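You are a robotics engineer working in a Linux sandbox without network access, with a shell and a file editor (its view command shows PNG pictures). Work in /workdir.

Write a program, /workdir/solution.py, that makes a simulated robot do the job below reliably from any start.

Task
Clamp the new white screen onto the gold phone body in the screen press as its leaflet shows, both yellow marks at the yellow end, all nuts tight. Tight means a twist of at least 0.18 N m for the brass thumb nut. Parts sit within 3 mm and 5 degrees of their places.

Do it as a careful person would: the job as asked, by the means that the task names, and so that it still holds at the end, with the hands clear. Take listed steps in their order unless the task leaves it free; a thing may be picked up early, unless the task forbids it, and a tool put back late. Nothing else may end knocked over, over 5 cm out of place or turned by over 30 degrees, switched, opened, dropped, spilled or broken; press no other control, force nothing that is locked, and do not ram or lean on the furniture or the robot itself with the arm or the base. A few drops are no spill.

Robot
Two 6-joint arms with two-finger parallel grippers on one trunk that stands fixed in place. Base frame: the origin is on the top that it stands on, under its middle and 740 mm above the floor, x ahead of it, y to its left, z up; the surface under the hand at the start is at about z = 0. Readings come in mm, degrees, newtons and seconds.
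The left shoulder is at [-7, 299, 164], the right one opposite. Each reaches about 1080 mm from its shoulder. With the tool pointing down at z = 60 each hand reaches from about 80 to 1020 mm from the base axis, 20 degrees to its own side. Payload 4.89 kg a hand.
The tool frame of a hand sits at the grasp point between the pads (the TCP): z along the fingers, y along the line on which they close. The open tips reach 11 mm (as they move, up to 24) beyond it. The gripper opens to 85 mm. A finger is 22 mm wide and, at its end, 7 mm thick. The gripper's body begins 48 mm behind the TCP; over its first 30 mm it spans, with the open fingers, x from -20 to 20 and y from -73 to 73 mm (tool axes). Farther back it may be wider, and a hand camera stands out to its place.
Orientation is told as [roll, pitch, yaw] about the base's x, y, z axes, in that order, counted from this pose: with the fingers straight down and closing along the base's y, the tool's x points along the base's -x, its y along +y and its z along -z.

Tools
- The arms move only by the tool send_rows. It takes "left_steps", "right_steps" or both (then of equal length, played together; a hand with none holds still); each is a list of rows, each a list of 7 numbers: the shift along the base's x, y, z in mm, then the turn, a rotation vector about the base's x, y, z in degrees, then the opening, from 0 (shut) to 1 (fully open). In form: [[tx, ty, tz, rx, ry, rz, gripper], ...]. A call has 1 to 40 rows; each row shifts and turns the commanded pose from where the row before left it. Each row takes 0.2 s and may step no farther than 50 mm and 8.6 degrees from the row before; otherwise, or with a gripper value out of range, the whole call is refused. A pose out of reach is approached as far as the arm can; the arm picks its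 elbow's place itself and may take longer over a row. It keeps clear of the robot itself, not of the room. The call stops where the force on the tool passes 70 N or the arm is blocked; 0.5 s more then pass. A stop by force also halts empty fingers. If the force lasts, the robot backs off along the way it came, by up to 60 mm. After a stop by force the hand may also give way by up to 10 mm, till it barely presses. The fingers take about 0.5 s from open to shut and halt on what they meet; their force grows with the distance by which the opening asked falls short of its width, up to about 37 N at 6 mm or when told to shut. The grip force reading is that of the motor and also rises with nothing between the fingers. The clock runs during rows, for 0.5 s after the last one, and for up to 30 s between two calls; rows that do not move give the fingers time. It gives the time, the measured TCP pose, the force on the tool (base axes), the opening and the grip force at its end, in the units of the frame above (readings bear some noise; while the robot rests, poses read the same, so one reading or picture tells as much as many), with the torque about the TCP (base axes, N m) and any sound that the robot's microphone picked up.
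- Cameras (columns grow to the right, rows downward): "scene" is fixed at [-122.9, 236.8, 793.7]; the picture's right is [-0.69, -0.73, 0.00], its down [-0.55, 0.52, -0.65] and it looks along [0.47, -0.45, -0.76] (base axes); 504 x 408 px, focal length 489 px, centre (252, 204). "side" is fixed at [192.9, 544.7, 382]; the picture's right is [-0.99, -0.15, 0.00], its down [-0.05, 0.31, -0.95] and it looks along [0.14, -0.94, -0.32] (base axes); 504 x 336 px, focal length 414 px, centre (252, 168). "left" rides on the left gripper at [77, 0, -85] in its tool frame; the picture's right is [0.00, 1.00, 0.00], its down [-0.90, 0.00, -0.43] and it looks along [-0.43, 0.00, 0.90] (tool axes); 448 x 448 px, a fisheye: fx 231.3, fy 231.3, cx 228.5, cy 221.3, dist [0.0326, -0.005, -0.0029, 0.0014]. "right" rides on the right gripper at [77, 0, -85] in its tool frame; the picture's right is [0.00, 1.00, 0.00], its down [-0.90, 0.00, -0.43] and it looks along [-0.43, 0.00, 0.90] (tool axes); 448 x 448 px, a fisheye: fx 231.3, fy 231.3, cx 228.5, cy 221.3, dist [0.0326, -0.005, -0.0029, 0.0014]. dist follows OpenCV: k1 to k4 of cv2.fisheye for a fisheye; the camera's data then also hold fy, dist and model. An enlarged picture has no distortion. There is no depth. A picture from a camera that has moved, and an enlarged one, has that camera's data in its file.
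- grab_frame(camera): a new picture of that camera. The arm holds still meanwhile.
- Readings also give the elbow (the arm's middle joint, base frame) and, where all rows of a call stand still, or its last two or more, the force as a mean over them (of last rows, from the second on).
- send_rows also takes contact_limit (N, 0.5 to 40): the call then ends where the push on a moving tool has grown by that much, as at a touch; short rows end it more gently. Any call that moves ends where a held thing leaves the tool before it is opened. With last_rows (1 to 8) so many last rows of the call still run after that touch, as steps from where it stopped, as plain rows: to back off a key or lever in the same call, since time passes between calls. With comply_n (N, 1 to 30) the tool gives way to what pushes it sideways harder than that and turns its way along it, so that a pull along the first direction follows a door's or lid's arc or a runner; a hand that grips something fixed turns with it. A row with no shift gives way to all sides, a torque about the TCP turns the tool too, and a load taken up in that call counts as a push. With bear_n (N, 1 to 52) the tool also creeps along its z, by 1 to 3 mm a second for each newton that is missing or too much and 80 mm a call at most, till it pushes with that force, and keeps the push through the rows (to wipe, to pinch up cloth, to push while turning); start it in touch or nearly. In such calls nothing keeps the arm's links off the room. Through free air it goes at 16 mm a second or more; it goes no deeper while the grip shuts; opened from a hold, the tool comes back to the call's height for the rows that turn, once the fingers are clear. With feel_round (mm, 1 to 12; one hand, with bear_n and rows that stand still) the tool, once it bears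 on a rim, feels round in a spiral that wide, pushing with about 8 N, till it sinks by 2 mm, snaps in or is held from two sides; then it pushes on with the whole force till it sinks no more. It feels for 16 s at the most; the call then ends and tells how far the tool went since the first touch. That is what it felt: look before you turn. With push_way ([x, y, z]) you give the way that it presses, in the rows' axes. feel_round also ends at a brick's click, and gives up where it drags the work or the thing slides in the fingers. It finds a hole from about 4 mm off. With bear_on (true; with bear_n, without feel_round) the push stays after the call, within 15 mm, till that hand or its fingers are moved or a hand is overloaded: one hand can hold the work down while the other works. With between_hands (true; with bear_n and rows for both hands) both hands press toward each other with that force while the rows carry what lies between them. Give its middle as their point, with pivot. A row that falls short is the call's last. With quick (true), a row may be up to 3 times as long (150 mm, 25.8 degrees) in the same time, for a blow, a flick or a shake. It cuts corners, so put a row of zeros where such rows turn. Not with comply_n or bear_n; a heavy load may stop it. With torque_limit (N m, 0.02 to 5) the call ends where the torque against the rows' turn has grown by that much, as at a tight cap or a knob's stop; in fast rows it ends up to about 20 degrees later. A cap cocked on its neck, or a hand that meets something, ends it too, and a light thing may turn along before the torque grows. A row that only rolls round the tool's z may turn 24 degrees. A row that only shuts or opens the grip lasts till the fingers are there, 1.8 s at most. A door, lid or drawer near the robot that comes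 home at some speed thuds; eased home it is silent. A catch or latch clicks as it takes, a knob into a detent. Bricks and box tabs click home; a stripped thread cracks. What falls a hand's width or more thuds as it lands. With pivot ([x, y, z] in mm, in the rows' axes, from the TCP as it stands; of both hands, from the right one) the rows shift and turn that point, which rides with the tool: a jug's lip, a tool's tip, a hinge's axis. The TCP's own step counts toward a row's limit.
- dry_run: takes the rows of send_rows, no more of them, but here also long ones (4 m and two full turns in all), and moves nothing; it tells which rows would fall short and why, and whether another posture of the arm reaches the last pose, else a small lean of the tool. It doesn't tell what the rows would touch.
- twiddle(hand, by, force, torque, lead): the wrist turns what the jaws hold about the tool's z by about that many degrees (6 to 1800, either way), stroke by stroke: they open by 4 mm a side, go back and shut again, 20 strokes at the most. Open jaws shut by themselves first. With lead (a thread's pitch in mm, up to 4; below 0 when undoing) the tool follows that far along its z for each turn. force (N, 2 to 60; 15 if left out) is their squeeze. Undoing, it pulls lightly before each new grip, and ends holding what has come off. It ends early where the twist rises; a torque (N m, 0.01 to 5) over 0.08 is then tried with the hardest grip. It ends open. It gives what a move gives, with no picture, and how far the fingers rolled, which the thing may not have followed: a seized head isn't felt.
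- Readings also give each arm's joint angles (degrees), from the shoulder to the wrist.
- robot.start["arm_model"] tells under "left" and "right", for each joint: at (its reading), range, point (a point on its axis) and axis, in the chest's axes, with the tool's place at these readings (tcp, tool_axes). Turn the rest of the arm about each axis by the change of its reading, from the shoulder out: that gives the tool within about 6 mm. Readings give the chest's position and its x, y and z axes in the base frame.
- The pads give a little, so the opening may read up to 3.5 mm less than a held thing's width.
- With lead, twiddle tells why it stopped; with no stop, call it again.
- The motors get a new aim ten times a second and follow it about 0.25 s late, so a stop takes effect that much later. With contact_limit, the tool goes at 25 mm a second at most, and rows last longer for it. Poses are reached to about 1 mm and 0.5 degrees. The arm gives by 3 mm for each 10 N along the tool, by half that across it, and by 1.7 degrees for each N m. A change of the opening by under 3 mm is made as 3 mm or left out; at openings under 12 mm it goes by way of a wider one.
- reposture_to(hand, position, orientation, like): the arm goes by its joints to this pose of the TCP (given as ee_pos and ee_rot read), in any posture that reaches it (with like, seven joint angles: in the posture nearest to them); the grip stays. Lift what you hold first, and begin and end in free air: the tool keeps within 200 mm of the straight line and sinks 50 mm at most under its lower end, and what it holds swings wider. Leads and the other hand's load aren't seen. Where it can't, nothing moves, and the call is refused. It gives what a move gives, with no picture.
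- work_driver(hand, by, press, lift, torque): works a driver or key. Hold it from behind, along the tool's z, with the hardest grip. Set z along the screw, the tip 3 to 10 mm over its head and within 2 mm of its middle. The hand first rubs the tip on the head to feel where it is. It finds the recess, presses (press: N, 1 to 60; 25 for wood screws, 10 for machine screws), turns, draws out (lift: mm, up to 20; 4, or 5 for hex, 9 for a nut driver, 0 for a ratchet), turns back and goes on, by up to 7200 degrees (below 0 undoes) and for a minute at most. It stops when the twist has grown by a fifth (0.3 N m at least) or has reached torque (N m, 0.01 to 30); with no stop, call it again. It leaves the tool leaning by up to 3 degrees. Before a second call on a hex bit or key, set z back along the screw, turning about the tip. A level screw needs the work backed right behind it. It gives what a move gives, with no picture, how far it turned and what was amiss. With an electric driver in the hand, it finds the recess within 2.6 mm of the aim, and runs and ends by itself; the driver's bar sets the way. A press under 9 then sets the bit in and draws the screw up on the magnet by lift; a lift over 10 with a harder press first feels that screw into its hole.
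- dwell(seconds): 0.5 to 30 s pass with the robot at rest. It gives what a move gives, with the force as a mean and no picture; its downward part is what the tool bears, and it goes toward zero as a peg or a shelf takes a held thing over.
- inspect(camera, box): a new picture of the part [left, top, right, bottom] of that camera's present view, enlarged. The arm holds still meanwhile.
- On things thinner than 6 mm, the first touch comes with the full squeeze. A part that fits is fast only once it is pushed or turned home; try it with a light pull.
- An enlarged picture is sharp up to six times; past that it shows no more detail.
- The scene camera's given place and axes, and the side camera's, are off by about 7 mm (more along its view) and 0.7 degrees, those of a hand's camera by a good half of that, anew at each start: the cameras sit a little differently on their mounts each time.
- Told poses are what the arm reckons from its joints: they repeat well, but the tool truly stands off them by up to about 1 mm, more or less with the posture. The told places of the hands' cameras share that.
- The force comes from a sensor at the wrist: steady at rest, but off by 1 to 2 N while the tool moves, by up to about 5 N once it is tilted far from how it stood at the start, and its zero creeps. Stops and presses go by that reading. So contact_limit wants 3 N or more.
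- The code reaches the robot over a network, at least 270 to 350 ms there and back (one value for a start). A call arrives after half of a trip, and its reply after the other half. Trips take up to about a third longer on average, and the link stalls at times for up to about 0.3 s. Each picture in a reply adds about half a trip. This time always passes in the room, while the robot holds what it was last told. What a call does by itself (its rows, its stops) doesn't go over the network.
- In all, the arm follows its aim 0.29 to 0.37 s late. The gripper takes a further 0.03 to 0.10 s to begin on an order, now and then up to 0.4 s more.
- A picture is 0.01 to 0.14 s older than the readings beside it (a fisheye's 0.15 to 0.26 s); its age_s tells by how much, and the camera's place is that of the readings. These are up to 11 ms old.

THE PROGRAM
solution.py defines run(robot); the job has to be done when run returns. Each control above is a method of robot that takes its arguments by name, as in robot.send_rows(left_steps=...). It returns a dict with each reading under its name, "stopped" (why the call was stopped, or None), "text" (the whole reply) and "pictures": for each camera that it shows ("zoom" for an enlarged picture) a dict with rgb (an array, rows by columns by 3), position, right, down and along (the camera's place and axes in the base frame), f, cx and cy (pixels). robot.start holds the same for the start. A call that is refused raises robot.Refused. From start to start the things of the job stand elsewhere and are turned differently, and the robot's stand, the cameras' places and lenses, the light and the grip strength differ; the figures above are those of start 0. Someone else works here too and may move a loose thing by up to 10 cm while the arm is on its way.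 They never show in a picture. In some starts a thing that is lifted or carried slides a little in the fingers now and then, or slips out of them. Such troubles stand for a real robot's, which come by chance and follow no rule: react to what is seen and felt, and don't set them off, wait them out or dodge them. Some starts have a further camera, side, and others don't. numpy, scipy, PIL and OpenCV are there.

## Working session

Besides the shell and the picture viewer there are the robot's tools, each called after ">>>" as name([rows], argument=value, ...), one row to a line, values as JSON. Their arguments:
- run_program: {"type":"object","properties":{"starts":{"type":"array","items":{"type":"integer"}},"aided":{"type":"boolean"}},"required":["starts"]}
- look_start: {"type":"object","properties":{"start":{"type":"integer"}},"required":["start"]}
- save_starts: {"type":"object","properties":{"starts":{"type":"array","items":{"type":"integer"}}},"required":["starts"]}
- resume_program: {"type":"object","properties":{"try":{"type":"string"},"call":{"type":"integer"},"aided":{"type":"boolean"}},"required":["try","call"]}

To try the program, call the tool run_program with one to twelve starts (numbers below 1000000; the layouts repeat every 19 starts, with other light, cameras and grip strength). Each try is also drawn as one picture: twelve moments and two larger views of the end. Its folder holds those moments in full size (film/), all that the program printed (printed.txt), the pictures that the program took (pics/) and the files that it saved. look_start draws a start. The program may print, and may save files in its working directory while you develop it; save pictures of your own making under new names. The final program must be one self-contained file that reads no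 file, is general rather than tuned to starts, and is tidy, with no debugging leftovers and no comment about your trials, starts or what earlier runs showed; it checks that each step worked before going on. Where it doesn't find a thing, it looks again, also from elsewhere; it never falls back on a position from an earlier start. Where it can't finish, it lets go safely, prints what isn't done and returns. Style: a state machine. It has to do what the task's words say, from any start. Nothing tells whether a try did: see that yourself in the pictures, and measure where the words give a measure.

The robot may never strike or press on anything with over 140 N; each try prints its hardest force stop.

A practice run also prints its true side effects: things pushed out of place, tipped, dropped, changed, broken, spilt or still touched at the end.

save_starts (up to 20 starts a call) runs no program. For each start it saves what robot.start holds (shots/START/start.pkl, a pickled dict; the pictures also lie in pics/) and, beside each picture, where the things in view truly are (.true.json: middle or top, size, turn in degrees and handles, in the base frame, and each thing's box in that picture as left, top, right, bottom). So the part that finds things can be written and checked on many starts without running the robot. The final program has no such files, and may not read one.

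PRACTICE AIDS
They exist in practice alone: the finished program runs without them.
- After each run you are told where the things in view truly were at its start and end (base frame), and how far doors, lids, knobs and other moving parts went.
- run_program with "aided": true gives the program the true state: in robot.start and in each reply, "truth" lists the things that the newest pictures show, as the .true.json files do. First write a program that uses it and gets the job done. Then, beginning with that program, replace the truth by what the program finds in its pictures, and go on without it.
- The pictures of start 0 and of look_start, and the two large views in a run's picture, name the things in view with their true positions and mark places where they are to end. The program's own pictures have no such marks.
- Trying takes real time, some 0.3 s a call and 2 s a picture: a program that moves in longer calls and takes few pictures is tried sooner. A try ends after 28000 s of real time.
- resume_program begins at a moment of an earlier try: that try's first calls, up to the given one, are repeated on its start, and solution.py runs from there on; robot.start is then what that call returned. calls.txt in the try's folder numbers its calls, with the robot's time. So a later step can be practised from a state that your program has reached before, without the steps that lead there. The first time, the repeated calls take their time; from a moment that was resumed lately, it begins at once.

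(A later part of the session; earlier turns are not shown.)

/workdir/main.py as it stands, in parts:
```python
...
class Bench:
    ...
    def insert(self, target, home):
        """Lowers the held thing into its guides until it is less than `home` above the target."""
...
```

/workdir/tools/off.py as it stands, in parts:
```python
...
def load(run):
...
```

```bash
cd /workdir && cat src/60_plan.py; sed -n 1,250p src/70_job.py
```

```text
# ---------------------------------------------------------------- choosing grips

LEANS = (0.0, 8.0, -8.0, 15.0, -15.0, 22.0, -22.0, 30.0, -30.0, 38.0, 45.0, 51.0)
HOVER = 35.0
LIKELY, MEASURED, FIXED = 0.7, 2.0, 3.0


class Thing:
    """A thing and its place. The score is that of its likeness in a survey, or MEASURED, or FIXED."""

    def __init__(self, kind, place, score):
        self.kind = kind
        self.place = place
        self.score = score

    def gap(self, points):
        """How far the nearest of these points is from the thing; height above it counts fourfold."""
        local = moved(inverse(self.place), points)
        return min(np.maximum(shape.distance(local), 4.0 * (local[:, 2] - top)).min()
                   for shape, top in self.kind.blocks)


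def apart(place, other):
    return float(np.linalg.norm(place[:2, 3] - other[:2, 3]))


def level(kind, place):
    """The frame of the thing as if it lay level, with the middle of its face where it is."""
    x, y, z = moved(place, [0.0, 0.0, kind.face])
    return flat(x, y, z - kind.face, yaw_of(place))


def span(kind):
    """The opening with which the fingers come down round a thing."""
    return kind.width + 13.0


def grip_on(kind, yaw, lean):
    """The hand's frame in that of the thing it holds. It leans about the line on which the fingers close."""
    along = np.clip(0.4 * lean, -9.0, 9.0)
    rise = (11.0 - abs(along)) * np.sin(np.radians(abs(lean)))
    return frame([0.0, 0.0, kind.tips + rise, 0.0, lean, yaw]) @ flat(-along, 0.0, tip_depth(kind.width))


def hand_points(opening):
    """Points on the outside of the fingers, and on that of the gripper's body and the camera."""
    inner, tip = opening / 2.0, -tip_depth(opening)
    profile = ((inner, tip), (inner + 7.0, tip), (inner + 12.0, tip + 18.0), (inner + 26.0, tip + 38.0))
    fingers = [(x, side * y, z) for x in (-11.0, 0.0, 11.0) for side in (-1.0, 1.0) for y, z in profile]
    body = [(x, y, 48.0) for x in (-20.0, 20.0) for y in np.linspace(-1.0, 1.0, 7) * max(inner + 31.0, 62.0)]
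    body += [(x, y, 82.0) for x in (-102.0, -82.0, -62.0, 38.0, 55.0) for y in (-15.0, 15.0)]
    return fingers, body


def awkwardness(arm, hand, opening, things):
    """How much speaks against working in this pose; infinite where it can't be done."""
    pose = pose_of(hand)
    if not (arm.may_reach(pose) and arm.may_reach(pose + HOVER * UP)):
        return np.inf
    fingers, body = (moved(hand, points) for points in hand_points(opening))
    gaps = [(thing.gap(np.r_[fingers, body]), thing.score) for thing in things]
    if body[:, 2].min() < 12.0 or any(gap < 0.5 and score == FIXED for gap, score in gaps):
        return np.inf
    return 0.04 * abs(arm.posture(pose)[3]) + sum(4.0 * np.clip(8.0 - gap, 0.0, 16.0) for gap, _ in gaps)


def turns_of(kind, place):
    """The frames in which a thing stands in its place equally well."""
    return [place @ flat(0.0, 0.0, yaw=yaw) for yaw in np.arange(0.0, 360.0, kind.symmetry or 15.0)]


def ways_to_move(arm, kind, place, targets, most_lean, things):
    """Pairs of a grip and a target frame with which the arm can take the thing and set it down, best first."""
    yaws = (0.0, 180.0) if kind in (BODY, SCREEN) else np.arange(0.0, 360.0, 15.0)
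    ways = []
    for lean in (lean for lean in LEANS if abs(lean) <= most_lean):
        if ways and min(way[0] for way in ways) < abs(lean):
            yield from (way[1:] for way in sorted(ways, key=lambda way: way[0])[:6])
            ways = []
        grips = [grip_on(kind, yaw, lean) for yaw in yaws]
        taking = [(awkwardness(arm, place @ grip, span(kind), things), grip) for grip in grips]
        for cost, grip in sorted(taking, key=lambda entry: entry[0])[:8]:
            if cost < np.inf:
                setting = [awkwardness(arm, target @ grip, span(kind), things) for target in targets]
                if min(setting) < np.inf:
                    ways.append((abs(lean) + cost + min(setting), grip, targets[int(np.argmin(setting))]))
    yield from (way[1:] for way in sorted(ways, key=lambda way: way[0])[:6])


# ---------------------------------------------------------------- looking and handling

SURVEYS = ((430.0, (-65.0, -15.0, 25.0, 58.0)), (330.0, (-85.0, -45.0, -5.0, 35.0, 68.0)),
           (520.0, (-50.0, -20.0, 10.0, 40.0, 62.0)))
SEAT_HEIGHT = {BODY: BED_TOP, SCREEN: 20.3, PLATE: 23.2, BUFFER: 32.4, NUT: 48.4}
GUIDE_DEPTH = {BODY: 3.0, SCREEN: 1.0, PLATE: 31.0, BUFFER: 24.6, NUT: 8.6}
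LEAN_AT_SEAT = {BODY: 30.0, SCREEN: 30.0, PLATE: 30.0, BUFFER: 30.0, NUT: 0.0}
GOOD_FIT = 0.6


def note(*a):
    print(*[np.round(x, 2).tolist() if isinstance(x, (np.ndarray, float)) else x for x in a])


class Bench:
    """What is known about the table, and the skills of the right arm there."""

    def __init__(self, robot):
        self.robot = robot
        self.arm = Arm(robot, "right")
        self.press = None
        self.things = []
        self.held = None
        self.tours = 0

    def seat(self, kind, stud=(0.0, 0.0)):
        return self.press @ flat(*stud, SEAT_HEIGHT[kind])

    def suspects(self, kind):
        return sorted((thing for thing in self.things if thing.kind is kind and thing.score < FIXED),
                      key=lambda thing: -thing.score)

    def remember(self, kind, place, score):
        """Notes a thing that was measured, in place of all that was only suspected there."""
        thing = Thing(kind, place, score)
        self.things = [other for other in self.things if other.score >= MEASURED
                       or kind.shape.distance(moved(inverse(place), other.place[:3, 3])) > 3.0] + [thing]
        return thing

    def forget(self, kind):
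        self.things = [thing for thing in self.things if thing.kind is not kind or thing.score == FIXED]

    def survey(self, kinds):
        """Looks over the table from above, each time from other places, and notes where things seem to be."""
        arm, seen = self.arm, []
        radius, headings = SURVEYS[self.tours % len(SURVEYS)]
        self.tours += 1
        arm.opening = FULL_OPENING
        for angle in headings[::-1] if arm.posture(arm.pose)[0] > 0.0 else headings:
            arm.travel(np.r_[arm.base + radius * direction(angle), 330.0, 0.0, 15.0, angle], ABOVE_ALL)
            view = arm.view()
            middle = arm.base + (radius - 70.0) * direction(angle)
            for kind in kinds:
                around, grain = flat(*middle, kind.rests_at, angle), 3.5 if kind.symmetry else 1.5
                seen += [Thing(kind, place, score) for score, place in search(view, kind, around, 300.0, grain)]
        for kind in kinds:
            self.forget(kind)
        for thing in sorted(seen, key=lambda thing: -thing.score):
            offset, reach = thing.place[:2, 3] - arm.base, thing.kind.shape.half.min() + 8.0
            if np.linalg.norm(offset) < 680.0 and abs(heading(offset)) < 115.0 and not any(
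                    other.kind is thing.kind and apart(other.place, thing.place) < reach for other in self.things):
                self.things.append(thing)

    def sight(self, kind, guess, aside):
        """Looks for a thing from high above and so far to its side. Gives the picture, its likeness and its frame."""
        arm, offset = self.arm, guess[:2, 3] - self.arm.base
        radius = np.clip(np.linalg.norm(offset) + 20.0, 260.0, 540.0)
        angle = np.clip(heading(offset), -95.0, 85.0) + np.degrees(aside / radius)
        arm.opening = FULL_OPENING
        arm.travel(np.r_[arm.base + radius * direction(angle), ABOVE_ALL, 0.0, 20.0, angle], ABOVE_ALL)
        view = arm.zoom(moved(guess, kind.corners(40.0)))
        yaws = np.r_[-12.0:13.0:3.0, 168.0:193.0:3.0] if kind.symmetry else None
        found = search(view, kind, guess, 32.0, 1.5 if kind.symmetry else 0.7, yaws)
        return (view, *found[0]) if found else (view, 0.0, guess)

    def examine(self, thing):
        """Checks a suspected thing from two places. Gives its frame, or None if it isn't there."""
        kind, guess, views, rays = thing.kind, thing.place, [], []
        for aside in (-45.0, 45.0):
            view, score, guess = self.sight(kind, guess, aside)
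            if not score:
                note("examine: nothing", kind.name, thing.score, pose_of(guess))
                return None
            views.append(view)
            rays.append((view.camera()[:3, 3], moved(guess, [0.0, 0.0, kind.face])))
        place = flat(*crossing(rays) - [0.0, 0.0, kind.face], yaw_of(guess))
        if not -20.0 < place[2, 3] < 70.0:
            note("examine: height", kind.name, thing.score, pose_of(place))
            return None
        freedom = [5.0] * 3 + [5.0 if kind.symmetry else 0.0] * 3
        place, _ = measure(views, kind, place, freedom, (4.0, 2.5, 1.2, 0.8))
        support = max(measure([view], kind, place, [5.0, 5.0, 0.0, 0.0, 0.0, freedom[5]], (1.2, 0.8))[1] for view in views)
        note("examine", kind.name, thing.score, pose_of(place), _, support)
        return place if support > GOOD_FIT and place[2, 3] > -10.0 else None

    def locate(self, kind):
        """Finds a loose thing of this kind."""
        for _ in range(len(SURVEYS) + 1):
            for thing in self.suspects(kind)[:8]:
                if thing.score == MEASURED:
                    return thing
                place = self.examine(thing)
                self.things.remove(thing)
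                if place is not None and not any(other.kind is kind and other.score == FIXED
                                                 and apart(other.place, place) < 6.0 for other in self.things):
                    return self.remember(kind, place, MEASURED)
            self.survey([kind])
        raise Trouble(f"no {kind.name} is to be seen")

    def look_closely(self, kind, guess, reach=6.0):
        """Measures a thing that is near the hand or in it. Gives its frame, or None if it isn't there."""
        view = self.arm.zoom(moved(guess, kind.corners(reach + 6.0)))
        yaws = np.arange(-2.0, 2.1) * reach / 3.0 if kind.symmetry else None
        found = search(view, kind, guess, reach, 1.0 if kind.symmetry else 0.5, yaws, 0.2)
        starts = [guess] + [place for _, place in found[:1]]
        freedom = [5.0] * 5 + [5.0 if kind.symmetry else 0.0]
        place, support = max((measure([view], kind, start, freedom) for start in starts), key=lambda fit: fit[1])
        note("  look", kind.name, pose_of(inverse(guess) @ place), support)
        return place if support > GOOD_FIT else None

    def look_at_press(self, kind, guess):
        """Measures a thing on the press, from another side if need be. Gives its frame, or None."""
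        arm, radial = self.arm, heading(guess[:2, 3] - self.arm.base)
        arm.opening = FULL_OPENING
        for turn in (0.0, -70.0, 60.0):
            yaw = radial + turn
            pose = np.r_[guess[:2, 3] + 30.0 * direction(yaw), 100.0, 0.0, 0.0, yaw]
            if arm.may_reach(pose):
                arm.travel(pose, 100.0)
                place = self.look_closely(kind, guess)
                if place is not None:
                    return place
        return None

    def calibrate(self, suspect):
        """Measures the press and the camera's seat on the hand together. Tells whether it is the press."""
        arm = self.arm
        view, score, guess = self.sight(PRESS, suspect.place, 0.0)
        if score < LIKELY:
            return False
        views, radial = [view], heading(guess[:2, 3] - arm.base)
        for turn, shift, lean in ((-120.0, 20.0, 0.0), (-40.0, -40.0, 0.0), (0.0, 60.0, 25.0), (40.0, 0.0, -15.0),
                                  (120.0, 0.0, 0.0), (80.0, 70.0, 20.0)):
            yaw = radial + turn
            pose = np.r_[guess[:2, 3] + shift * direction(yaw), 125.0, 0.0, lean, yaw]
            if arm.may_reach(pose) and arm.can_follow(arm.route(arm.aim, pose, 125.0)):
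                arm.travel(pose, 125.0)
                views.append(arm.zoom(moved(guess, PRESS.corners(5.0))))
        self.press, support = measure(views, PRESS, guess, [10.0, 10.0, 0.0, 0.0, 0.0, 5.0],
                                      (9.0, 6.0, 4.0, 2.5, 1.2, 0.6, 0.4), arm)
        note("press", score, len(views), pose_of(self.press), support, arm.mount_error)
        if support < 0.8 or len(views) < 4:
            arm.mount_error = np.zeros(6)
            return False
        return True

    def obstacles(self, but=None):
        return [thing for thing in self.things if thing.score > LIKELY and thing is not but]

    def plan(self, thing, target, most_lean):
        """A grip and a target frame for which the arm reaches both ends, or None."""
        arm, kind, place = self.arm, thing.kind, level(thing.kind, thing.place)
        for grip, there in ways_to_move(arm, kind, place, turns_of(kind, target), most_lean, self.obstacles(thing)):
            take, put = pose_of(place @ grip), pose_of(there @ grip)
            if arm.can_follow(arm.route(arm.aim, take, CARRY_HEIGHT) + arm.route(take, put, CARRY_HEIGHT)):
                return grip, there
        return None

    def free_spot(self, kind):
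        """A bare place on the table between the parts, where the upright hand has room."""
        things, base = self.obstacles(), self.arm.base
        angles = np.arange(-10.0, heading(self.press[:2, 3] - base) + 10.0, 4.0)
        spots = [np.r_[base + radius * direction(angle), 0.0] for radius in (285.0, 310.0, 335.0) for angle in angles]
        gaps = [min(kind.radius + 35.0, *(thing.gap(spot[None]) for thing in things)) for spot in spots]
        spot = spots[int(np.argmax(gaps + 0.01 * np.arange(len(spots))))]
        return flat(*spot, heading(spot[:2] - base))

    def take(self, thing, grip):
        """Picks the thing up, after a last look at it from just above."""
        arm, kind = self.arm, thing.kind
        thing.score = LIKELY + 0.01
        arm.opening = span(kind)
        arm.travel(pose_of(level(kind, thing.place) @ grip) + HOVER * UP)
        place = self.look_closely(kind, thing.place)
        if place is None:
            raise Trouble(f"the {kind.name} is no longer where it was")
        goal = pose_of(level(kind, place) @ grip)
        arm.go([goal + HOVER * UP])
        if arm.lower(HOVER - 1.0, 7.0, 4.0):
            raise Trouble(f"the fingers met something on their way to the {kind.name}")
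        arm.settle(goal)
        arm.set_opening(max(kind.width - 6.0, 12.5), 3)
        note("  take", kind.name, arm.pose, goal - arm.pose, "w", arm.width, arm.reply["right_grasp_force"], arm.force)
        if not (arm.grips() and abs(arm.width - kind.width) < 4.0):
            raise Trouble(f"the fingers missed the {kind.name}")
        self.things.remove(thing)
        if kind is SCREEN and apart(place, self.press) > PRESS.radius and place[2, 3] > 0.5 * kind.rests_at:
            self.things.append(Thing(REST, level(kind, place) @ flat(0.0, 0.0, -kind.rests_at), MEASURED))
        self.held = Thing(kind, inverse(frame(arm.pose)) @ place, MEASURED)
        arm.go([arm.aim + HOVER * UP], step=12.0)

    def bring(self, target):
        """Carries the held thing over the target and sees how it lies in the fingers. Gives the pose that sets it there."""
        arm, held = self.arm, self.held
        arm.travel(pose_of(target @ inverse(held.place)) + max(GUIDE_DEPTH[held.kind] + 15.0, 25.0) * UP)
        place = self.look_closely(held.kind, frame(arm.pose) @ held.place, 9.0)
        if place is None:
            raise Trouble(f"the {held.kind.name} is not in the hand as it should be")
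        held.place = inverse(frame(arm.pose)) @ place
        return arm.unwound(pose_of(target @ inverse(held.place)))

    def let_go(self):
        """Opens the fingers a little and takes the hand up."""
        self.held = None
        self.arm.set_opening(self.arm.width + 10.0, 3)
        self.arm.go([self.arm.aim + HOVER * UP], step=12.0)

    def set_down(self, spot):
        """Sets the held thing on the table."""
        kind, goal = self.held.kind, self.bring(spot)
        self.arm.go([goal + 12.0 * UP], step=12.0)
        self.arm.lower(15.0, 4.0)
        note("  staged", self.arm.pose - goal)
        self.let_go()
        return self.remember(kind, spot, MEASURED)

    def fetch(self, kind, seat):
        """Takes a thing of this kind in a grip that suits its seat, by way of a free spot if need be."""
        thing = self.locate(kind)
        way = self.plan(thing, seat, LEAN_AT_SEAT[kind])
        if way is None:
            way = self.plan(thing, self.free_spot(kind), max(LEANS))
            if way is not None:
                self.take(thing, way[0])
                thing = self.set_down(way[1])
                way = self.plan(thing, seat, LEAN_AT_SEAT[kind])
        if way is None:
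            thing.score = LIKELY + 0.01
            raise Trouble(f"a {kind.name} is out of reach")
        self.take(thing, way[0])
        return way[1]

    def insert(self, target, home):
        """Lowers the held thing into its guides until it is less than `home` above the target."""
        arm, kind = self.arm, self.held.kind
        depth = GUIDE_DEPTH[kind]
        for _ in range(3):
            goal = self.bring(target)
```

```bash
cd /workdir && sed -n 250,481p src/70_job.py; cat tools/rec.py tools/full.py tools/off.py
```

```text
            goal = self.bring(target)
            arm.settle(goal + (depth + 1.2) * UP, kind.radius if kind.symmetry else 0.0)
            arm.lower(depth + 3.2, 5.0, 1.0 if depth > 10.0 else 0.5)
            note("  lowered", arm.pose - goal, arm.force)
            if arm.pose[2] - goal[2] > home:
                arm.work(self.robot.send_rows, right_steps=arm.still(2), bear_n=8.0, feel_round=3.0, push_way=[0.0, 0.0, -1.0])
                note("  felt", arm.pose - goal, arm.force, arm.stopped)
            if not arm.grips():
                raise Trouble(f"the {kind.name} has left the fingers")
            if arm.pose[2] - goal[2] <= home:
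                return
        raise Trouble(f"the {kind.name} does not go into its place")

    def rub_in(self, place, seat):
        """Puts a fingertip on the screen and moves it round lightly, so that it drops into the body's rim."""
        arm = self.arm
        yaw = heading(seat[:2, 3] - arm.base)
        start = np.r_[place[:2, 3], place[2, 3] + SCREEN.face + tip_depth(0.0) + 4.0, 0.0, 0.0, yaw]
        arm.opening = 0.0
        arm.travel(start + 20.0 * UP, 100.0)
        arm.go([start], step=10.0)
        if not arm.lower(8.0, 3.0, 0.5):
            raise Trouble("the fingers did not find the screen")
        middle = np.r_[seat[:2, 3], arm.aim[2:]]
        ring = [middle + np.r_[1.8 * direction(angle), 0.0, 0.0, 0.0, 0.0] for angle in range(0, 361, 45)]
        rows = arm.still(4) + arm.rows([middle, *ring, middle], 1.5, 8.0) + arm.still(2)
        arm.work(self.robot.send_rows, right_steps=rows, bear_n=4.0)
        arm.go([arm.aim + HOVER * UP], step=12.0)

    def straddle(self, nut):
        """Brings the open fingers down round a nut on its stud."""
        arm = self.arm
        yaw = arm.posture(pose_of(nut))[0]
        goal = pose_of(flat(*nut[:3, 3], yaw) @ grip_on(NUT, 0.0, 0.0))
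        arm.opening = span(NUT)
        arm.travel(goal + 20.0 * UP, goal[2] + 25.0)
        if arm.lower(19.0, 7.0, 4.0):
            raise Trouble("the fingers met something on their way to a nut")
        arm.settle(goal)

    def turn_nut(self, by, torque):
        """Turns the nut between the fingers on; tells whether the twist rose to the torque."""
        arm = self.arm
        arm.work(self.robot.twiddle, hand=arm.name, by=by, lead=THREAD_PITCH, torque=torque)
        arm.opening = arm.width
        note("  twiddle", arm.pose, arm.reply.get("fingers rolled"), arm.force, arm.stopped)
        return "rose to the torque" in (arm.stopped or "")


# ---------------------------------------------------------------- the state machine

PARKING = np.array([400.0, 430.0, 380.0, 0.0, 0.0, 0.0])
SNUG, TIGHT = 0.07, 0.3
MOST_TROUBLES = 7


def misfit(kind, place, seat):
    """How far a thing is from its seat: sideways, upward, and tilted or turned."""
    off = inverse(seat) @ place
    turn = abs((yaw_of(off) + kind.symmetry / 2.0) % kind.symmetry - kind.symmetry / 2.0) if kind.symmetry else 0.0
    return apart(off, np.eye(4)), off[2, 3], max(tilt_of(off), turn)


def sits(kind, place, seat):
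    if place is None:
        return False
    aside, above, askew = misfit(kind, place, seat)
    if kind is SCREEN:
        return aside < 2.0 and above < 1.0 and askew < 0.9
    return aside < 2.2 and above < (1.3 if kind.symmetry else 2.2) and askew < (1.8 if kind.symmetry else 5.0)


class Job:
    """Each state is a method that returns the next state. After a trouble the state is begun anew."""

    def __init__(self, robot):
        self.robot = robot
        self.bench = Bench(robot)
        self.arm = self.bench.arm
        self.stud = 0
        self.troubles = 0

    def run(self):
        state = self.find_press
        while state is not None:
            try:
                following = state()
                self.troubles = 0 if following != self.start_nut else self.troubles
            except (Trouble, self.robot.Refused) as trouble:
                print(f"{state.__name__}: {trouble}")
                self.troubles += 1
                self.recover()
                following = state
                if self.troubles >= MOST_TROUBLES:
                    print(f"Not done: {state.__name__.replace('_', ' ')} and the steps after it.")
                    following = None
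            state = following
        self.leave()

    def find_press(self):
        bench = self.bench
        if self.troubles == 0:
            Arm(self.robot, "left").travel(PARKING, PARKING[2])
        bench.survey([PRESS, *PARTS])
        note("seen", *[f"{t.kind.name.split()[-1]}:{t.score:.2f}" for t in bench.things if t.score > 0.6])
        if not any(bench.calibrate(suspect) for suspect in bench.suspects(PRESS)[:2]):
            raise Trouble("the press is not to be seen")
        bench.forget(PRESS)
        bench.remember(PRESS, bench.press, FIXED)
        return self.lay_body

    def lay_body(self):
        self.mount(BODY, self.bench.seat(BODY))
        return self.lay_screen

    def lay_screen(self):
        bench, seat = self.bench, self.bench.seat(SCREEN)
        place = bench.look_at_press(SCREEN, seat) if self.troubles else None
        if place is None or misfit(SCREEN, place, seat)[0] > 5.0 or misfit(SCREEN, place, seat)[2] > 3.0:
            body = next(thing.place for thing in bench.things if thing.kind is BODY)
            goal = bench.bring(bench.fetch(SCREEN, flat(*body[:2, 3], seat[2, 3], yaw_of(body))))
            self.arm.go([goal + 6.0 * UP], step=10.0)
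            self.arm.lower(4.0, 4.0, 0.5)
            self.arm.settle(np.r_[goal[:2], self.arm.pose[2], goal[3:]], SCREEN.radius)
            note("  screen at", self.arm.pose - goal, self.arm.force)
            bench.let_go()
            place = bench.look_at_press(SCREEN, seat)
        if place is None:
            raise Trouble("the screen is not on the body")
        bench.rub_in(place, seat)
        place = bench.look_at_press(SCREEN, seat)
        if not sits(SCREEN, place, seat):
            raise Trouble("the screen does not lie flat in the body")
        bench.forget(SCREEN)
        return self.lay_plate

    def lay_plate(self):
        self.mount(PLATE, self.bench.seat(PLATE))
        return self.put_buffer

    def put_buffer(self):
        self.mount(BUFFER, self.bench.seat(BUFFER, STUDS[self.stud]))
        self.stud = (self.stud + 1) % len(STUDS)
        return self.put_buffer if self.stud else self.start_nut

    def start_nut(self):
        bench, seat = self.bench, self.bench.seat(NUT, STUDS[self.stud])
        bench.insert(bench.fetch(NUT, seat), GUIDE_DEPTH[NUT] - 1.5)
        bench.held = None
        bench.turn_nut(360.0, SNUG)
        return self.run_nut_down

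    def run_nut_down(self):
        bench, seat = self.bench, self.bench.seat(NUT, STUDS[self.stud])
        if self.troubles:
            nut = bench.look_at_press(NUT, seat @ flat(0.0, 0.0, 3.0))
            if nut is None:
                return self.start_nut
            bench.straddle(flat(*seat[:2, 3], nut[2, 3]))
        for _ in range(6):
            snug = bench.turn_nut(1800.0, SNUG)
            height = self.arm.pose[2] - tip_depth(NUT.width) - NUT.tips - seat[2, 3]
            nut = bench.look_closely(NUT, seat @ flat(0.0, 0.0, height))
            if nut is None:
                raise Trouble("the nut is not on its stud")
            if snug and sits(NUT, nut, seat):
                break
        else:
            raise Trouble("the nut does not run down")
        bench.let_go()
        bench.remember(NUT, seat, FIXED)
        self.stud = (self.stud + 1) % len(STUDS)
        return self.start_nut if self.stud else self.tighten

    def tighten(self):
        """Tightens crosswise, round after round, until no nut turns any more."""
        bench = self.bench
        for _ in range(4):
            turned = 0.0
            for stud in STUDS:
                bench.straddle(bench.seat(NUT, stud))
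                if not bench.turn_nut(360.0, TIGHT):
                    raise Trouble("a nut does not get tight")
                turned = max(turned, abs(self.arm.reply["fingers rolled"]))
                self.arm.go([self.arm.aim + 25.0 * UP], step=12.0)
            if turned < 15.0:
                break
        return self.review

    def review(self):
        bench = self.bench
        for kind, stud in [(PLATE, (0.0, 0.0))] + [(NUT, stud) for stud in STUDS]:
            seat = bench.seat(kind, stud)
            if not sits(kind, bench.look_at_press(kind, seat), seat):
                print(f"Not sure: a {kind.name} does not seem to sit in its place.")
        print("The screen is clamped.")
        return None

    def mount(self, kind, seat):
        """Sees to it that a thing of this kind sits in the seat."""
        bench = self.bench
        place = bench.look_at_press(kind, seat) if self.troubles else None
        if not sits(kind, place, seat):
            if place is not None:
                bench.remember(kind, place, MEASURED)
            bench.insert(bench.fetch(kind, seat), 1.8 if kind is BODY else 3.0)
            bench.let_go()
            place = bench.look_at_press(kind, seat)
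            if not sits(kind, place, seat):
                raise Trouble(f"the {kind.name} does not sit in its place")
        if kind.symmetry:
            bench.forget(kind)
        bench.remember(kind, place, FIXED)

    def recover(self):
        """Sets down what the hand still holds and takes the hand up."""
        arm, bench = self.arm, self.bench
        try:
            if bench.held is not None and arm.grips():
                bench.set_down(bench.free_spot(bench.held.kind))
        except (Trouble, self.robot.Refused) as trouble:
            print(f"recover: {trouble}")
        bench.held = None
        arm.set_opening(min(arm.width + 10.0, FULL_OPENING), 3)
        arm.follow([arm.aim + max(0.0, CARRY_HEIGHT - arm.aim[2]) * UP], step=15.0)

    def leave(self):
        self.arm.follow([self.arm.aim + max(0.0, 250.0 - self.arm.aim[2]) * UP])


def run(robot):
    Job(robot).run()


import pickle, time, traceback, os, sys
class Rec:
    def __init__(s,robot):
        s._r=robot; s.start=robot.start; s.Refused=robot.Refused; s.log=[]; s.truth=robot.start.get('truth')
    def __getattr__(s,n):
        f=getattr(s._r,n)
        def g(**k):
            o=f(**k); s.log.append((n,k,o))
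            if o.get('truth') is not None: s.truth=o['truth']
            return o
        return g
    def save(s): pickle.dump((s.start,s.log),open('log.pkl','wb'))
def show(a,tag=''):
    print(tag,'t',a.reply['time'],a.pose.round(1).tolist(),'F',a.force.tolist(),'T',a.torque.tolist(),'w',a.width,a.reply[a.name+'_grasp_force'],a.stopped or '')
def said(a): print('   >>',' | '.join(l for l in a.reply['text'].split('\n') if not l.startswith(('left_','right_','chest','time','truth')))[:600])
KN={k.name:k for k in list(globals().values()) if isinstance(k,Kind)}
def checkpoint(j,tag):
    b=j.bench; pack=lambda T:[(t.kind.name,t.place,t.score) for t in T]
    a={k:v for k,v in vars(j.arm).items() if k not in('robot','reply')}
    ob={k:v for k,v in vars(b).items() if k not in('robot','arm','things','held')}
    oj={k:v for k,v in vars(j).items() if k not in('robot','arm','bench') and not callable(v)}
    last=max(i for i,l in enumerate(j.robot.log) if 'right_ee_pos' in l[2])+1 if j.robot.log else 0
    pickle.dump((a,ob,oj,pack(b.things),pack([b.held] if b.held else [])),open(f'cp_{last}.pkl','wb'))
    print('==',tag,'call',last,'t',j.arm.reply['time'])
def restore(robot,path):
    a,ob,oj,th,he=pickle.load(open('/workdir/runs/'+path,'rb')); un=lambda T:[Thing(KN[n],p,s) for n,p,s in T]
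    j=Job.__new__(Job); b=j.bench=Bench.__new__(Bench); j.arm=b.arm=Arm.__new__(Arm)
    vars(j.arm).update(a); vars(b).update(ob); vars(j).update(oj); j.robot=b.robot=j.arm.robot=robot
    b.things,b.held=un(th),(un(he) or [None])[0]; j.arm.read(robot.start)
    return j
def watch():
    import functools
    for n in STATE_NAMES:
        def wrapit(f):
            @functools.wraps(f)
            def g(self):
                checkpoint(self,f.__name__); return f(self)
            return g
        setattr(Job,n,wrapit(getattr(Job,n)))
STATE_NAMES=[n for n in 'lay_body lay_screen lay_plate put_buffer start_nut run_nut_down tighten review'.split() if hasattr(Job,n)]
def run(robot):
    r=Rec(robot)
    try: exp(r)
    except Exception: traceback.print_exc(file=sys.stdout)
    r.save()
def exp(robot):
    watch()
    out=open('notes.txt','w'); real=sys.stdout; sys.stdout=out
    try: Job(robot).run()
    except Exception: traceback.print_exc(file=out)
    sys.stdout=real; out.close()
    print(*[l[:150] for l in open('notes.txt') if not l.startswith((' ','==','examine','seen','press'))][-8:],sep='',end='')
import sys,pickle,glob; sys.path.insert(0,'/workdir')
from main import *
import main as M
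np.set_printoptions(suppress=True,precision=2,linewidth=170)
class FR:
    def __init__(s,st): s.start=st
def load(run):
    st,log=pickle.load(open(f'/workdir/runs/{run}/log.pkl','rb'))
    arms={h:Arm(FR(st),h) for h in('left','right')}; V=[]
    for i,(n,k,o) in enumerate(log):
        if 'right_ee_pos' in o:
            for a in arms.values(): a.read(o)
        if n in('inspect','grab_frame') and k['camera'] in arms:
            v=View(list(o['pictures'].values())[0],arms[k['camera']]); v.call=i+1; v.truth=o.get('truth'); V.append(v)
    return st,log,arms,V
def grid(ims,out,cols):
    h=max(i.shape[0] for i in ims); w=max(i.shape[1] for i in ims); T=[]
    for i in ims:
        t=np.zeros((h,w,3),np.uint8); t[:i.shape[0],:i.shape[1]]=np.clip(i,0,255); T.append(t)
    while len(T)%cols: T.append(np.zeros((h,w,3),np.uint8))
    cv2.imwrite(out,np.vstack([np.hstack(T[i:i+cols]) for i in range(0,len(T),cols)])[:,:,::-1])
```

View /workdir/runs/017_start1/film.png

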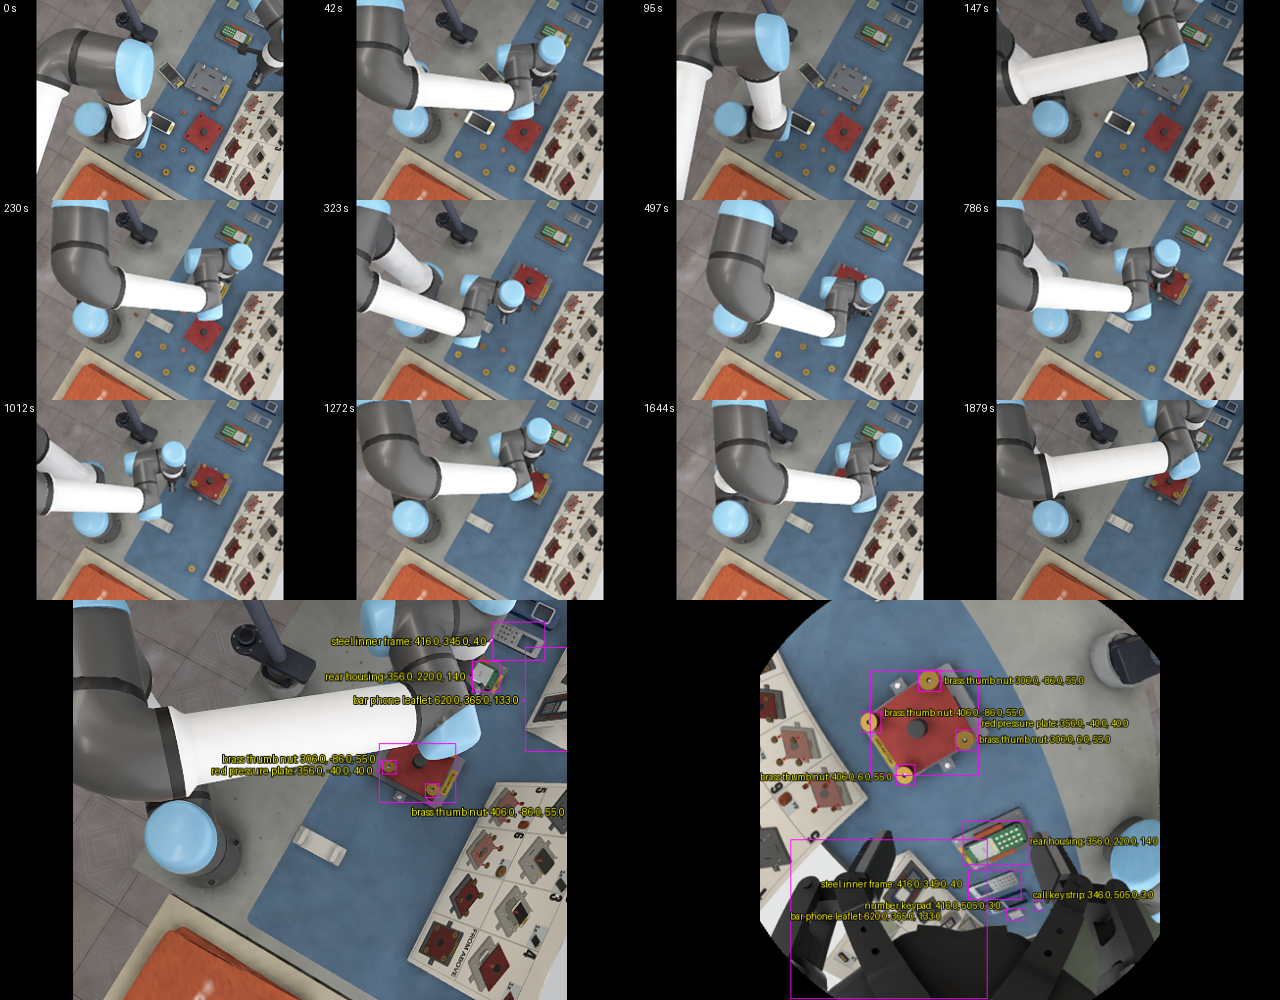

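```bash
cd /workdir && cat runs/017_start2/notes.txt | cut -c1-180 | grep -v '^  look' | head -120; ls runs/017_start1 | head -40; cat runs/017_start1/printed.txt | head -30
```

```text
seen body:0.92 screen:0.91 plate:0.89 nut:0.89 buffer:0.89 nut:0.89 buffer:0.89 nut:0.88 buffer:0.88 press:0.87 nut:0.86 buffer:0.84 nut:0.73 nut:0.73 screen:0.73 nut:0.73 screen:0
press 0.89 7 [356.27, -39.64, 0.0, 0.0, 0.0, 0.15] 0.87 [1.86, -0.57, 2.05, 0.02, -0.03, 0.21]
== lay_body call 28 t 61.6
examine gold phone body 0.92 [142.94, -170.49, 0.74, 0.82, -0.15, -92.07] 0.8 1.0
  take gold phone body [142.6, -170.2, 22.7, -0.2, -0.4, -91.9] [0.03, -0.24, -0.16, 0.2, 0.4, -0.19] w 58.0 16.7 [0.1, -0.2, 0.2]
  lowered [-0.24, 0.05, 0.82, -0.05, -0.15, 0.14] [0.2, -0.7, 0.6]
== lay_screen call 51 t 106.3
examine new white screen 0.91 [249.4, -266.24, 11.92, -0.28, -0.07, 1.14] 1.0 1.0
  take new white screen [249.1, -267.5, 34.4, -0.1, 8.3, 0.9] [-0.09, 0.86, -0.03, 0.1, -0.3, 0.18] w 55.3 16.4 [-0.1, -0.3, 0.8]
  screen at [-0.22, -0.2, 2.14, -0.28, 0.21, 0.08] [-0.6, -6.7, 0.0]
== lay_plate call 94 t 178.6
examine red pressure plate 0.89 [447.76, -180.38, -0.69, -0.29, -0.53, 89.94] 0.66 0.96
  take red pressure plate [447.6, -181.2, 35.3, 0.1, 0.2, -0.2] [-0.01, 0.77, 0.24, -0.1, -0.2, 0.11] w 28.1 16.2 [0.6, -0.2, 0.2]
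  lowered [0.48, 0.14, 0.18, 0.25, -0.05, -0.18] [-0.1, -0.3, -1.8]
== put_buffer call 129 t 242.0
examine orange buffer 0.89 [467.63, -487.92, 2.18, 0.0, 0.0, -15.0] 1.0 1.0
  take orange buffer [468.1, -487.9, 26.3, -0.4, 0.2, -30.1] [-0.53, -0.14, 0.17, 0.4, -0.2, 0.1] w 15.7 18.4 [0.5, 0.0, 0.2]
  lowered [0.43, -0.01, 5.1, -0.05, -0.15, 0.35] [0.1, -0.3, 0.8]
  felt [0.03, 0.49, -0.3, -0.15, 0.75, 0.45] [0.0, 0.2, 0.2] stopped in row 2 (right hand): it sank and bears again, or is held from two sides; the commanded pose is now the measur
== put_buffer call 160 t 305.9
examine orange buffer 0.89 [271.23, -125.59, -0.93, 0.0, 0.0, 58.0] 1.0 1.0
  take orange buffer [271.0, -125.7, 27.3, -0.2, -0.1, 58.1] [0.04, -0.25, -0.52, 0.2, 0.1, -0.1] w 14.8 16.8 [0.0, -0.1, 0.4]
  lowered [0.4, -0.07, 0.43, 0.09, -0.07, -0.25] [0.0, -0.1, 0.4]
== put_buffer call 192 t 358.6
examine orange buffer 0.88 [428.1, -360.37, 1.46, 0.0, 0.0, 25.0] 1.0 1.0
  take orange buffer [428.7, -360.7, 27.0, -0.3, 0.1, -4.9] [-0.08, 0.4, -0.32, 0.3, -0.1, -0.1] w 16.0 17.2 [0.1, 0.2, 0.4]
  lowered [0.31, -0.09, -0.11, 0.25, 0.08, 0.05] [-0.1, 0.0, 0.1]
== put_buffer call 223 t 412.7
examine orange buffer 0.84 [225.42, -330.65, 0.87, 0.0, 0.0, 25.0] 0.95 1.0
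  take orange buffer [226.3, -330.3, 28.9, -0.1, 22.1, -5.1] [-0.17, -0.09, 0.15, 0.1, -0.1, 0.1] w 15.7 18.9 [-0.1, -1.0, 1.0]
  lowered [-0.41, -0.23, 0.77, 0.06, -0.04, -0.11] [0.0, -0.3, 1.0]
== start_nut call 251 t 462.6
examine brass thumb nut 0.89 [347.79, -307.08, 1.63, 0.0, 0.0, 25.0] 0.99 1.0
  take brass thumb nut [348.2, -307.4, 25.8, -0.5, 0.3, -5.3] [-0.2, 0.16, 0.35, 0.5, -0.3, 0.3] w 24.8 16.7 [-0.5, -0.1, 0.2]
  lowered [0.31, 0.04, 5.9, -0.01, 0.43, 0.44] [1.5, -0.5, -0.3]
  twiddle [405.8, 6.1, 78.2, 0.6, 1.2, 30.0] 360.0 [-0.1, 0.1, 0.6] None
== run_nut_down call 286 t 544.4
  twiddle [406.7, 6.9, 75.3, -0.9, 0.5, -110.1] 1040.0 [0.4, -0.3, 0.3] None
  twiddle [405.7, 6.3, 72.4, 0.8, 0.2, 22.0] 744.0 [-0.2, 0.2, 0.4] the twist at the wrist rose to the torque asked for
== start_nut call 292 t 677.3
examine brass thumb nut 0.89 [443.15, -317.32, -0.09, 0.0, 0.0, 25.0] 0.82 0.85
  take brass thumb nut [442.8, -317.3, 26.0, -0.1, -0.1, -5.1] [0.27, 0.01, 0.37, 0.1, 0.1, 0.1] w 23.6 17.5 [0.3, 0.2, -0.2]
  lowered [0.04, 0.25, 5.64, -0.02, -0.21, 0.15] [0.1, 0.3, 0.8]
  twiddle [306.0, -85.9, 78.5, 0.6, 0.6, 30.2] 360.0 [0.1, 0.3, 0.2] None
== run_nut_down call 322 t 753.0
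  twiddle [306.6, -85.4, 74.9, -0.9, 0.3, -119.7] 1050.0 [-0.2, -0.4, 0.4] None
  twiddle [306.3, -86.0, 72.8, 0.7, 0.2, 36.2] 722.0 [0.0, -0.4, 0.3] the twist at the wrist rose to the torque asked for
== start_nut call 328 t 885.2
examine brass thumb nut 0.88 [271.34, -396.76, 3.55, 0.0, 0.0, -15.0] 0.95 1.0
  take brass thumb nut [271.5, -397.6, 27.6, -0.1, 15.0, -29.8] [-0.21, 0.37, 0.61, 0.1, -0.0, -0.2] w 25.2 16.6 [-0.6, -0.3, 0.8]
  staged [0.15, -0.06, -0.03, 0.27, -0.27, 0.05]
  take brass thumb nut [217.3, -123.8, 26.1, -0.4, 0.3, 31.8] [0.11, -0.01, 0.24, 0.4, -0.3, 0.2] w 25.2 16.6 [-0.3, 0.0, 0.1]
  lowered [-0.1, 0.06, 5.95, -0.22, 0.05, -0.14] [0.1, -0.1, 0.4]
  twiddle [406.5, -84.8, 79.0, -2.3, 0.4, 30.0] 360.0 [0.0, 0.2, -0.1] None
== run_nut_down call 374 t 989.8
  twiddle [406.7, -85.1, 74.9, 1.0, -2.1, -120.4] 1050.0 [0.1, 0.1, 0.3] None
  twiddle [405.9, -85.3, 72.4, -1.2, 1.7, 50.8] 721.0 [0.0, 0.2, 0.0] the twist at the wrist rose to the torque asked for
== start_nut call 380 t 1127.2
examine brass thumb nut 0.86 [219.24, -440.47, 1.98, 0.0, 0.0, -15.0] 0.91 0.96
  take brass thumb nut [221.4, -441.7, 28.6, -0.1, 30.0, -29.6] [0.67, -0.24, 0.51, 0.1, -0.0, -0.4] w 23.6 16.0 [-0.9, -0.8, 0.5]
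  staged [-0.23, 0.16, 1.24, -0.47, 0.04, 0.11]
  take brass thumb nut [218.3, -123.9, 26.5, 0.3, 0.0, 32.1] [-0.16, 0.18, -0.14, -0.3, 0.0, -0.1] w 23.6 16.5 [0.4, 0.0, 0.4]
  lowered [0.12, 0.21, 5.81, 0.1, -0.16, -0.05] [2.1, 0.7, -0.6]
  twiddle [306.8, 5.9, 78.9, 2.2, 0.3, 44.9] 360.0 [0.1, -0.1, -0.3] None
== run_nut_down call 426 t 1231.2
  twiddle [306.4, 7.2, 74.7, -1.4, 1.1, -105.1] 1050.0 [0.1, -0.2, -0.3] None
  twiddle [306.5, 6.6, 72.3, 1.3, -0.7, 50.6] 722.0 [-0.3, 0.1, -0.1] the twist at the wrist rose to the torque asked for
== tighten call 432 t 1369.6
  twiddle [406.3, 6.4, 75.6, 0.1, 0.0, 41.5] 43.0 [0.3, -0.1, -0.2] the twist at the wrist rose to the torque asked for
  twiddle [306.9, -85.5, 74.1, 0.3, 0.1, 4.8] 19.0 [0.4, -0.1, -0.2] the twist at the wrist rose to the torque asked for
  twiddle [406.6, -85.6, 75.2, 0.0, -0.2, 18.9] 54.0 [0.2, 0.2, -0.5] the twist at the wrist rose to the torque asked for
  twiddle [306.2, 6.2, 75.1, 0.1, -0.1, 14.6] 19.0 [0.3, 0.2, -0.1] the twist at the wrist rose to the torque asked for
  twiddle [406.2, 6.5, 75.0, 0.1, 0.1, 33.2] 0.0 [0.1, 0.1, -0.3] the twist at the wrist rose to the torque asked for
  twiddle [306.2, -85.8, 74.6, 0.0, 0.2, 42.4] 43.0 [0.6, 0.3, -0.7] the twist at the wrist rose to the torque asked for
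  twiddle [406.4, -85.6, 75.3, 0.1, 0.1, 14.9] 10.0 [0.2, 0.1, -0.5] the twist at the wrist rose to the torque asked for
  twiddle [306.1, 6.3, 75.1, 0.0, 0.0, 55.4] 43.0 [0.5, 0.5, 0.0] the twist at the wrist rose to the torque asked for
  twiddle [406.0, 6.4, 74.7, 0.1, -0.1, 29.1] 1.0 [0.3, 0.1, -0.1] the twist at the wrist rose to the torque asked for
  twiddle [306.3, -85.5, 74.8, -0.2, -0.1, 37.9] 151.0 [0.1, 0.0, -0.3] the twist at the wrist rose to the torque asked for
  twiddle [406.7, -85.6, 75.2, 0.0, 0.1, 11.0] 9.0 [0.3, 0.0, -0.5] the twist at the wrist rose to the torque asked for
  twiddle [306.5, 6.5, 75.3, 0.1, -0.3, 54.7] 36.0 [0.2, -0.2, -0.2] the twist at the wrist rose to the torque asked for
  twiddle [406.3, 6.3, 73.1, 0.2, 0.1, 27.8] 1.0 [0.2, -0.2, 0.3] the twist at the wrist rose to the torque asked for
  twiddle [306.0, -85.7, 74.4, -0.1, 0.0, -6.6] 35.0 [0.2, -0.1, -0.2] the twist at the wrist rose to the torque asked for
  twiddle [406.7, -85.3, 75.1, -0.1, 0.0, 9.3] 9.0 [-0.1, 0.0, -0.2] the twist at the wrist rose to the torque asked for
  twiddle [306.0, 6.6, 74.8, 0.0, 0.0, 55.4] 42.0 [0.2, 0.4, -0.1] the twist at the wrist rose to the torque asked for
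== review call 557 t 1787.8
Not sure: a red pressure plate does not seem to sit in its place.
The screen is clamped.
calls.txt
cp_118.pkl
cp_150.pkl
cp_179.pkl
cp_209.pkl
cp_245.pkl
cp_275.pkl
cp_306.pkl
cp_312.pkl
cp_341.pkl
cp_347.pkl
cp_385.pkl
cp_391.pkl
cp_416.pkl
cp_422.pkl
cp_563.pkl
cp_62.pkl
cp_86.pkl
film
film.png
log.pkl
notes.txt
pics
printed.txt
solution.py
find_press: the press is not to be seen
Not sure: a red pressure plate does not seem to sit in its place.
Not sure: a brass thumb nut does not seem to sit in its place.
Not sure: a brass thumb nut does not seem to sit in its place.
The screen is clamped.
```

```bash
cd /workdir && cat > /tmp/a.py <<'E'
import sys; sys.path.insert(0,'/workdir/tools')
from off import *
st,log=pickle.load(open('runs/017_start1/log.pkl','rb'))
import collections
print(collections.Counter(l[0] for l in log))
n=0
for i,(nm,k,o) in enumerate(log):
    if nm=='twiddle':
        n+=1
        if n in(3,13,14,17,28):
            print(i+1,k); print('\n'.join(l for l in o['text'].split('\n') if not l.startswith(('left_','chest','truth')))[:1500]); print()
print(log[-1][2].get('truth'))
print([ (t['name'],t) for t in log[-3][2].get('truth',[]) if 'nut' in t['name']][:1])
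E
python3 /tmp/a.py | cut -c1-700
```

```text
Counter({'send_rows': 432, 'inspect': 84, 'twiddle': 28, 'dry_run': 25, 'grab_frame': 9})
309 {'hand': 'right', 'by': 1800.0, 'lead': 1.0, 'torque': 0.07}
time: 745.2
right_ee_pos: [406.0, 6.2, 74.2]
right_ee_rot: [0.7, -0.7, 35.8]
right_ft_force: [-0.7, -1.8, -2.1]
right_mean force: [-0.63, -1.41, -2.14]
right_wrist_torque: [0.27, -0.11, -0.01]
right_width: 35.6
right_grasp_force: 0.0
right_joint angles: [36.5, 17.8, 0.0, 112.6, 131.1, 89.3, 0.6]
right_elbow: [160.2, -337.0, 568.9]
fingers rolled: 739.0
strokes: 7
stopped: the twist at the wrist rose to the torque asked for

429 {'hand': 'right', 'by': 360.0, 'lead': 1.0, 'torque': 0.3}
time: 1430.0
right_ee_pos: [406.0, 6.2, 74.9]
right_ee_rot: [0.0, -0.3, 6.3]
right_ft_force: [-0.7, -1.3, -1.8]
right_mean force: [-0.78, -1.18, -1.45]
right_wrist_torque: [0.18, -0.1, -0.02]
right_width: 36.1
right_grasp_force: 0.1
right_joint angles: [36.9, 18.0, 0.0, 112.0, 130.2, 90.2, 30.6]
right_elbow: [161.1, -336.1, 567.9]
fingers rolled: 17.0
strokes: 2
stopped: the twist at the wrist rose to the torque asked for

441 {'hand': 'right', 'by': 360.0, 'lead': 1.0, 'torque': 0.3}
time: 1463.4
right_ee_pos: [305.3, -86.2, 74.8]
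right_ee_rot: [-0.1, 0.0, 20.8]
right_ft_force: [-1.2, -1.2, -1.1]
right_mean force: [-0.98, -1.05, -1.22]
right_wrist_torque: [0.15, -0.16, -0.03]
right_width: 38.1
right_grasp_force: 0.0
right_joint angles: [34.9, 1.3, 0.0, 132.6, 133.9, 90.1, 14.1]
right_elbow: [64.0, -409.0, 588.7]
fingers rolled: 52.0
strokes: 2
stopped: the twist at the wrist rose to the torque asked for

476 {'hand': 'right', 'by': 360.0, 'lead': 1.0, 'torque': 0.3}
time: 1560.3
right_ee_pos: [406.0, 6.6, 74.7]
right_ee_rot: [0.0, 0.1, 43.7]
right_ft_force: [-1.2, -1.5, -1.3]
right_mean force: [-1.39, -1.46, -1.43]
right_wrist_torque: [0.2, -0.16, -0.02]
right_width: 38.1
right_grasp_force: 0.0
right_joint angles: [36.8, 18.1, 0.0, 111.8, 129.8, 90.1, -6.9]
right_elbow: [160.9, -334.9, 567.9]
fingers rolled: 40.0
strokes: 2
stopped: the twist at the wrist rose to the torque asked for

562 {'hand': 'right', 'by': 360.0, 'lead': 1.0, 'torque': 0.3}
time: 1849.2
right_ee_pos: [305.8, 6.2, 74.7]
right_ee_rot: [0.0, -0.2, 19.4]
right_ft_force: [-1.9, -1.6, -1.5]
right_mean force: [-1.6, -1.26, -1.47]
right_wrist_torque: [0.2, -0.26, -0.03]
right_width: 38.1
right_grasp_force: 0.1
right_joint angles: [44.2, 11.3, 0.0, 121.1, 132.6, 90.1, 24.8]
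right_elbow: [115.1, -356.9, 581.0]
fingers rolled: 18.0
strokes: 2
stopped: the twist at the wrist rose to the torque asked for

[{'name': 'gold phone body', 'centre': [357.0, -40.0, 18.0], 'size': [58.0, 122.0, 7.0], 'yaw': -90.0, 'tilt': 0, 'foot_top_z': [14.0, 21.0]}, {'name': 'new white screen', 'centre': [356.0, -40.0, 22.0], 'size': [55.0, 119.0, 3.0], 'yaw': -90.0, 'tilt': 0, 'foot_top_z': [20.0, 23.0]}, {'name': 'red pressure plate', 'centre': [356.0, -40.0, 40.0], 'size': [116.0, 128.0, 33.0], 'yaw': 90.0, 'tilt': 0, 'foot_top_z': [23.0, 56.0]}, {'name': 'orange buffer', 'centre': [406.0, 7.0, 40.0], 'size': [16.0, 16.0, 16.0], 'yaw': 26.0, 'tilt': 0, 'foot_top_z': [32.0, 48.0]}, {'name': 'orange buffer', 'centre': [307.0, -86.0, 40.0], 'size': [16.0, 16.0, 16.0], 'yaw': 174.0, 'tilt': 0, 'foot_top_z': [32.0,
[('brass thumb nut', {'name': 'brass thumb nut', 'centre': [306.0, -86.0, 55.0], 'size': [25.0, 25.0, 14.0], 'yaw': 126.0, 'tilt': 0, 'foot_top_z': [48.0, 62.0]})]
```

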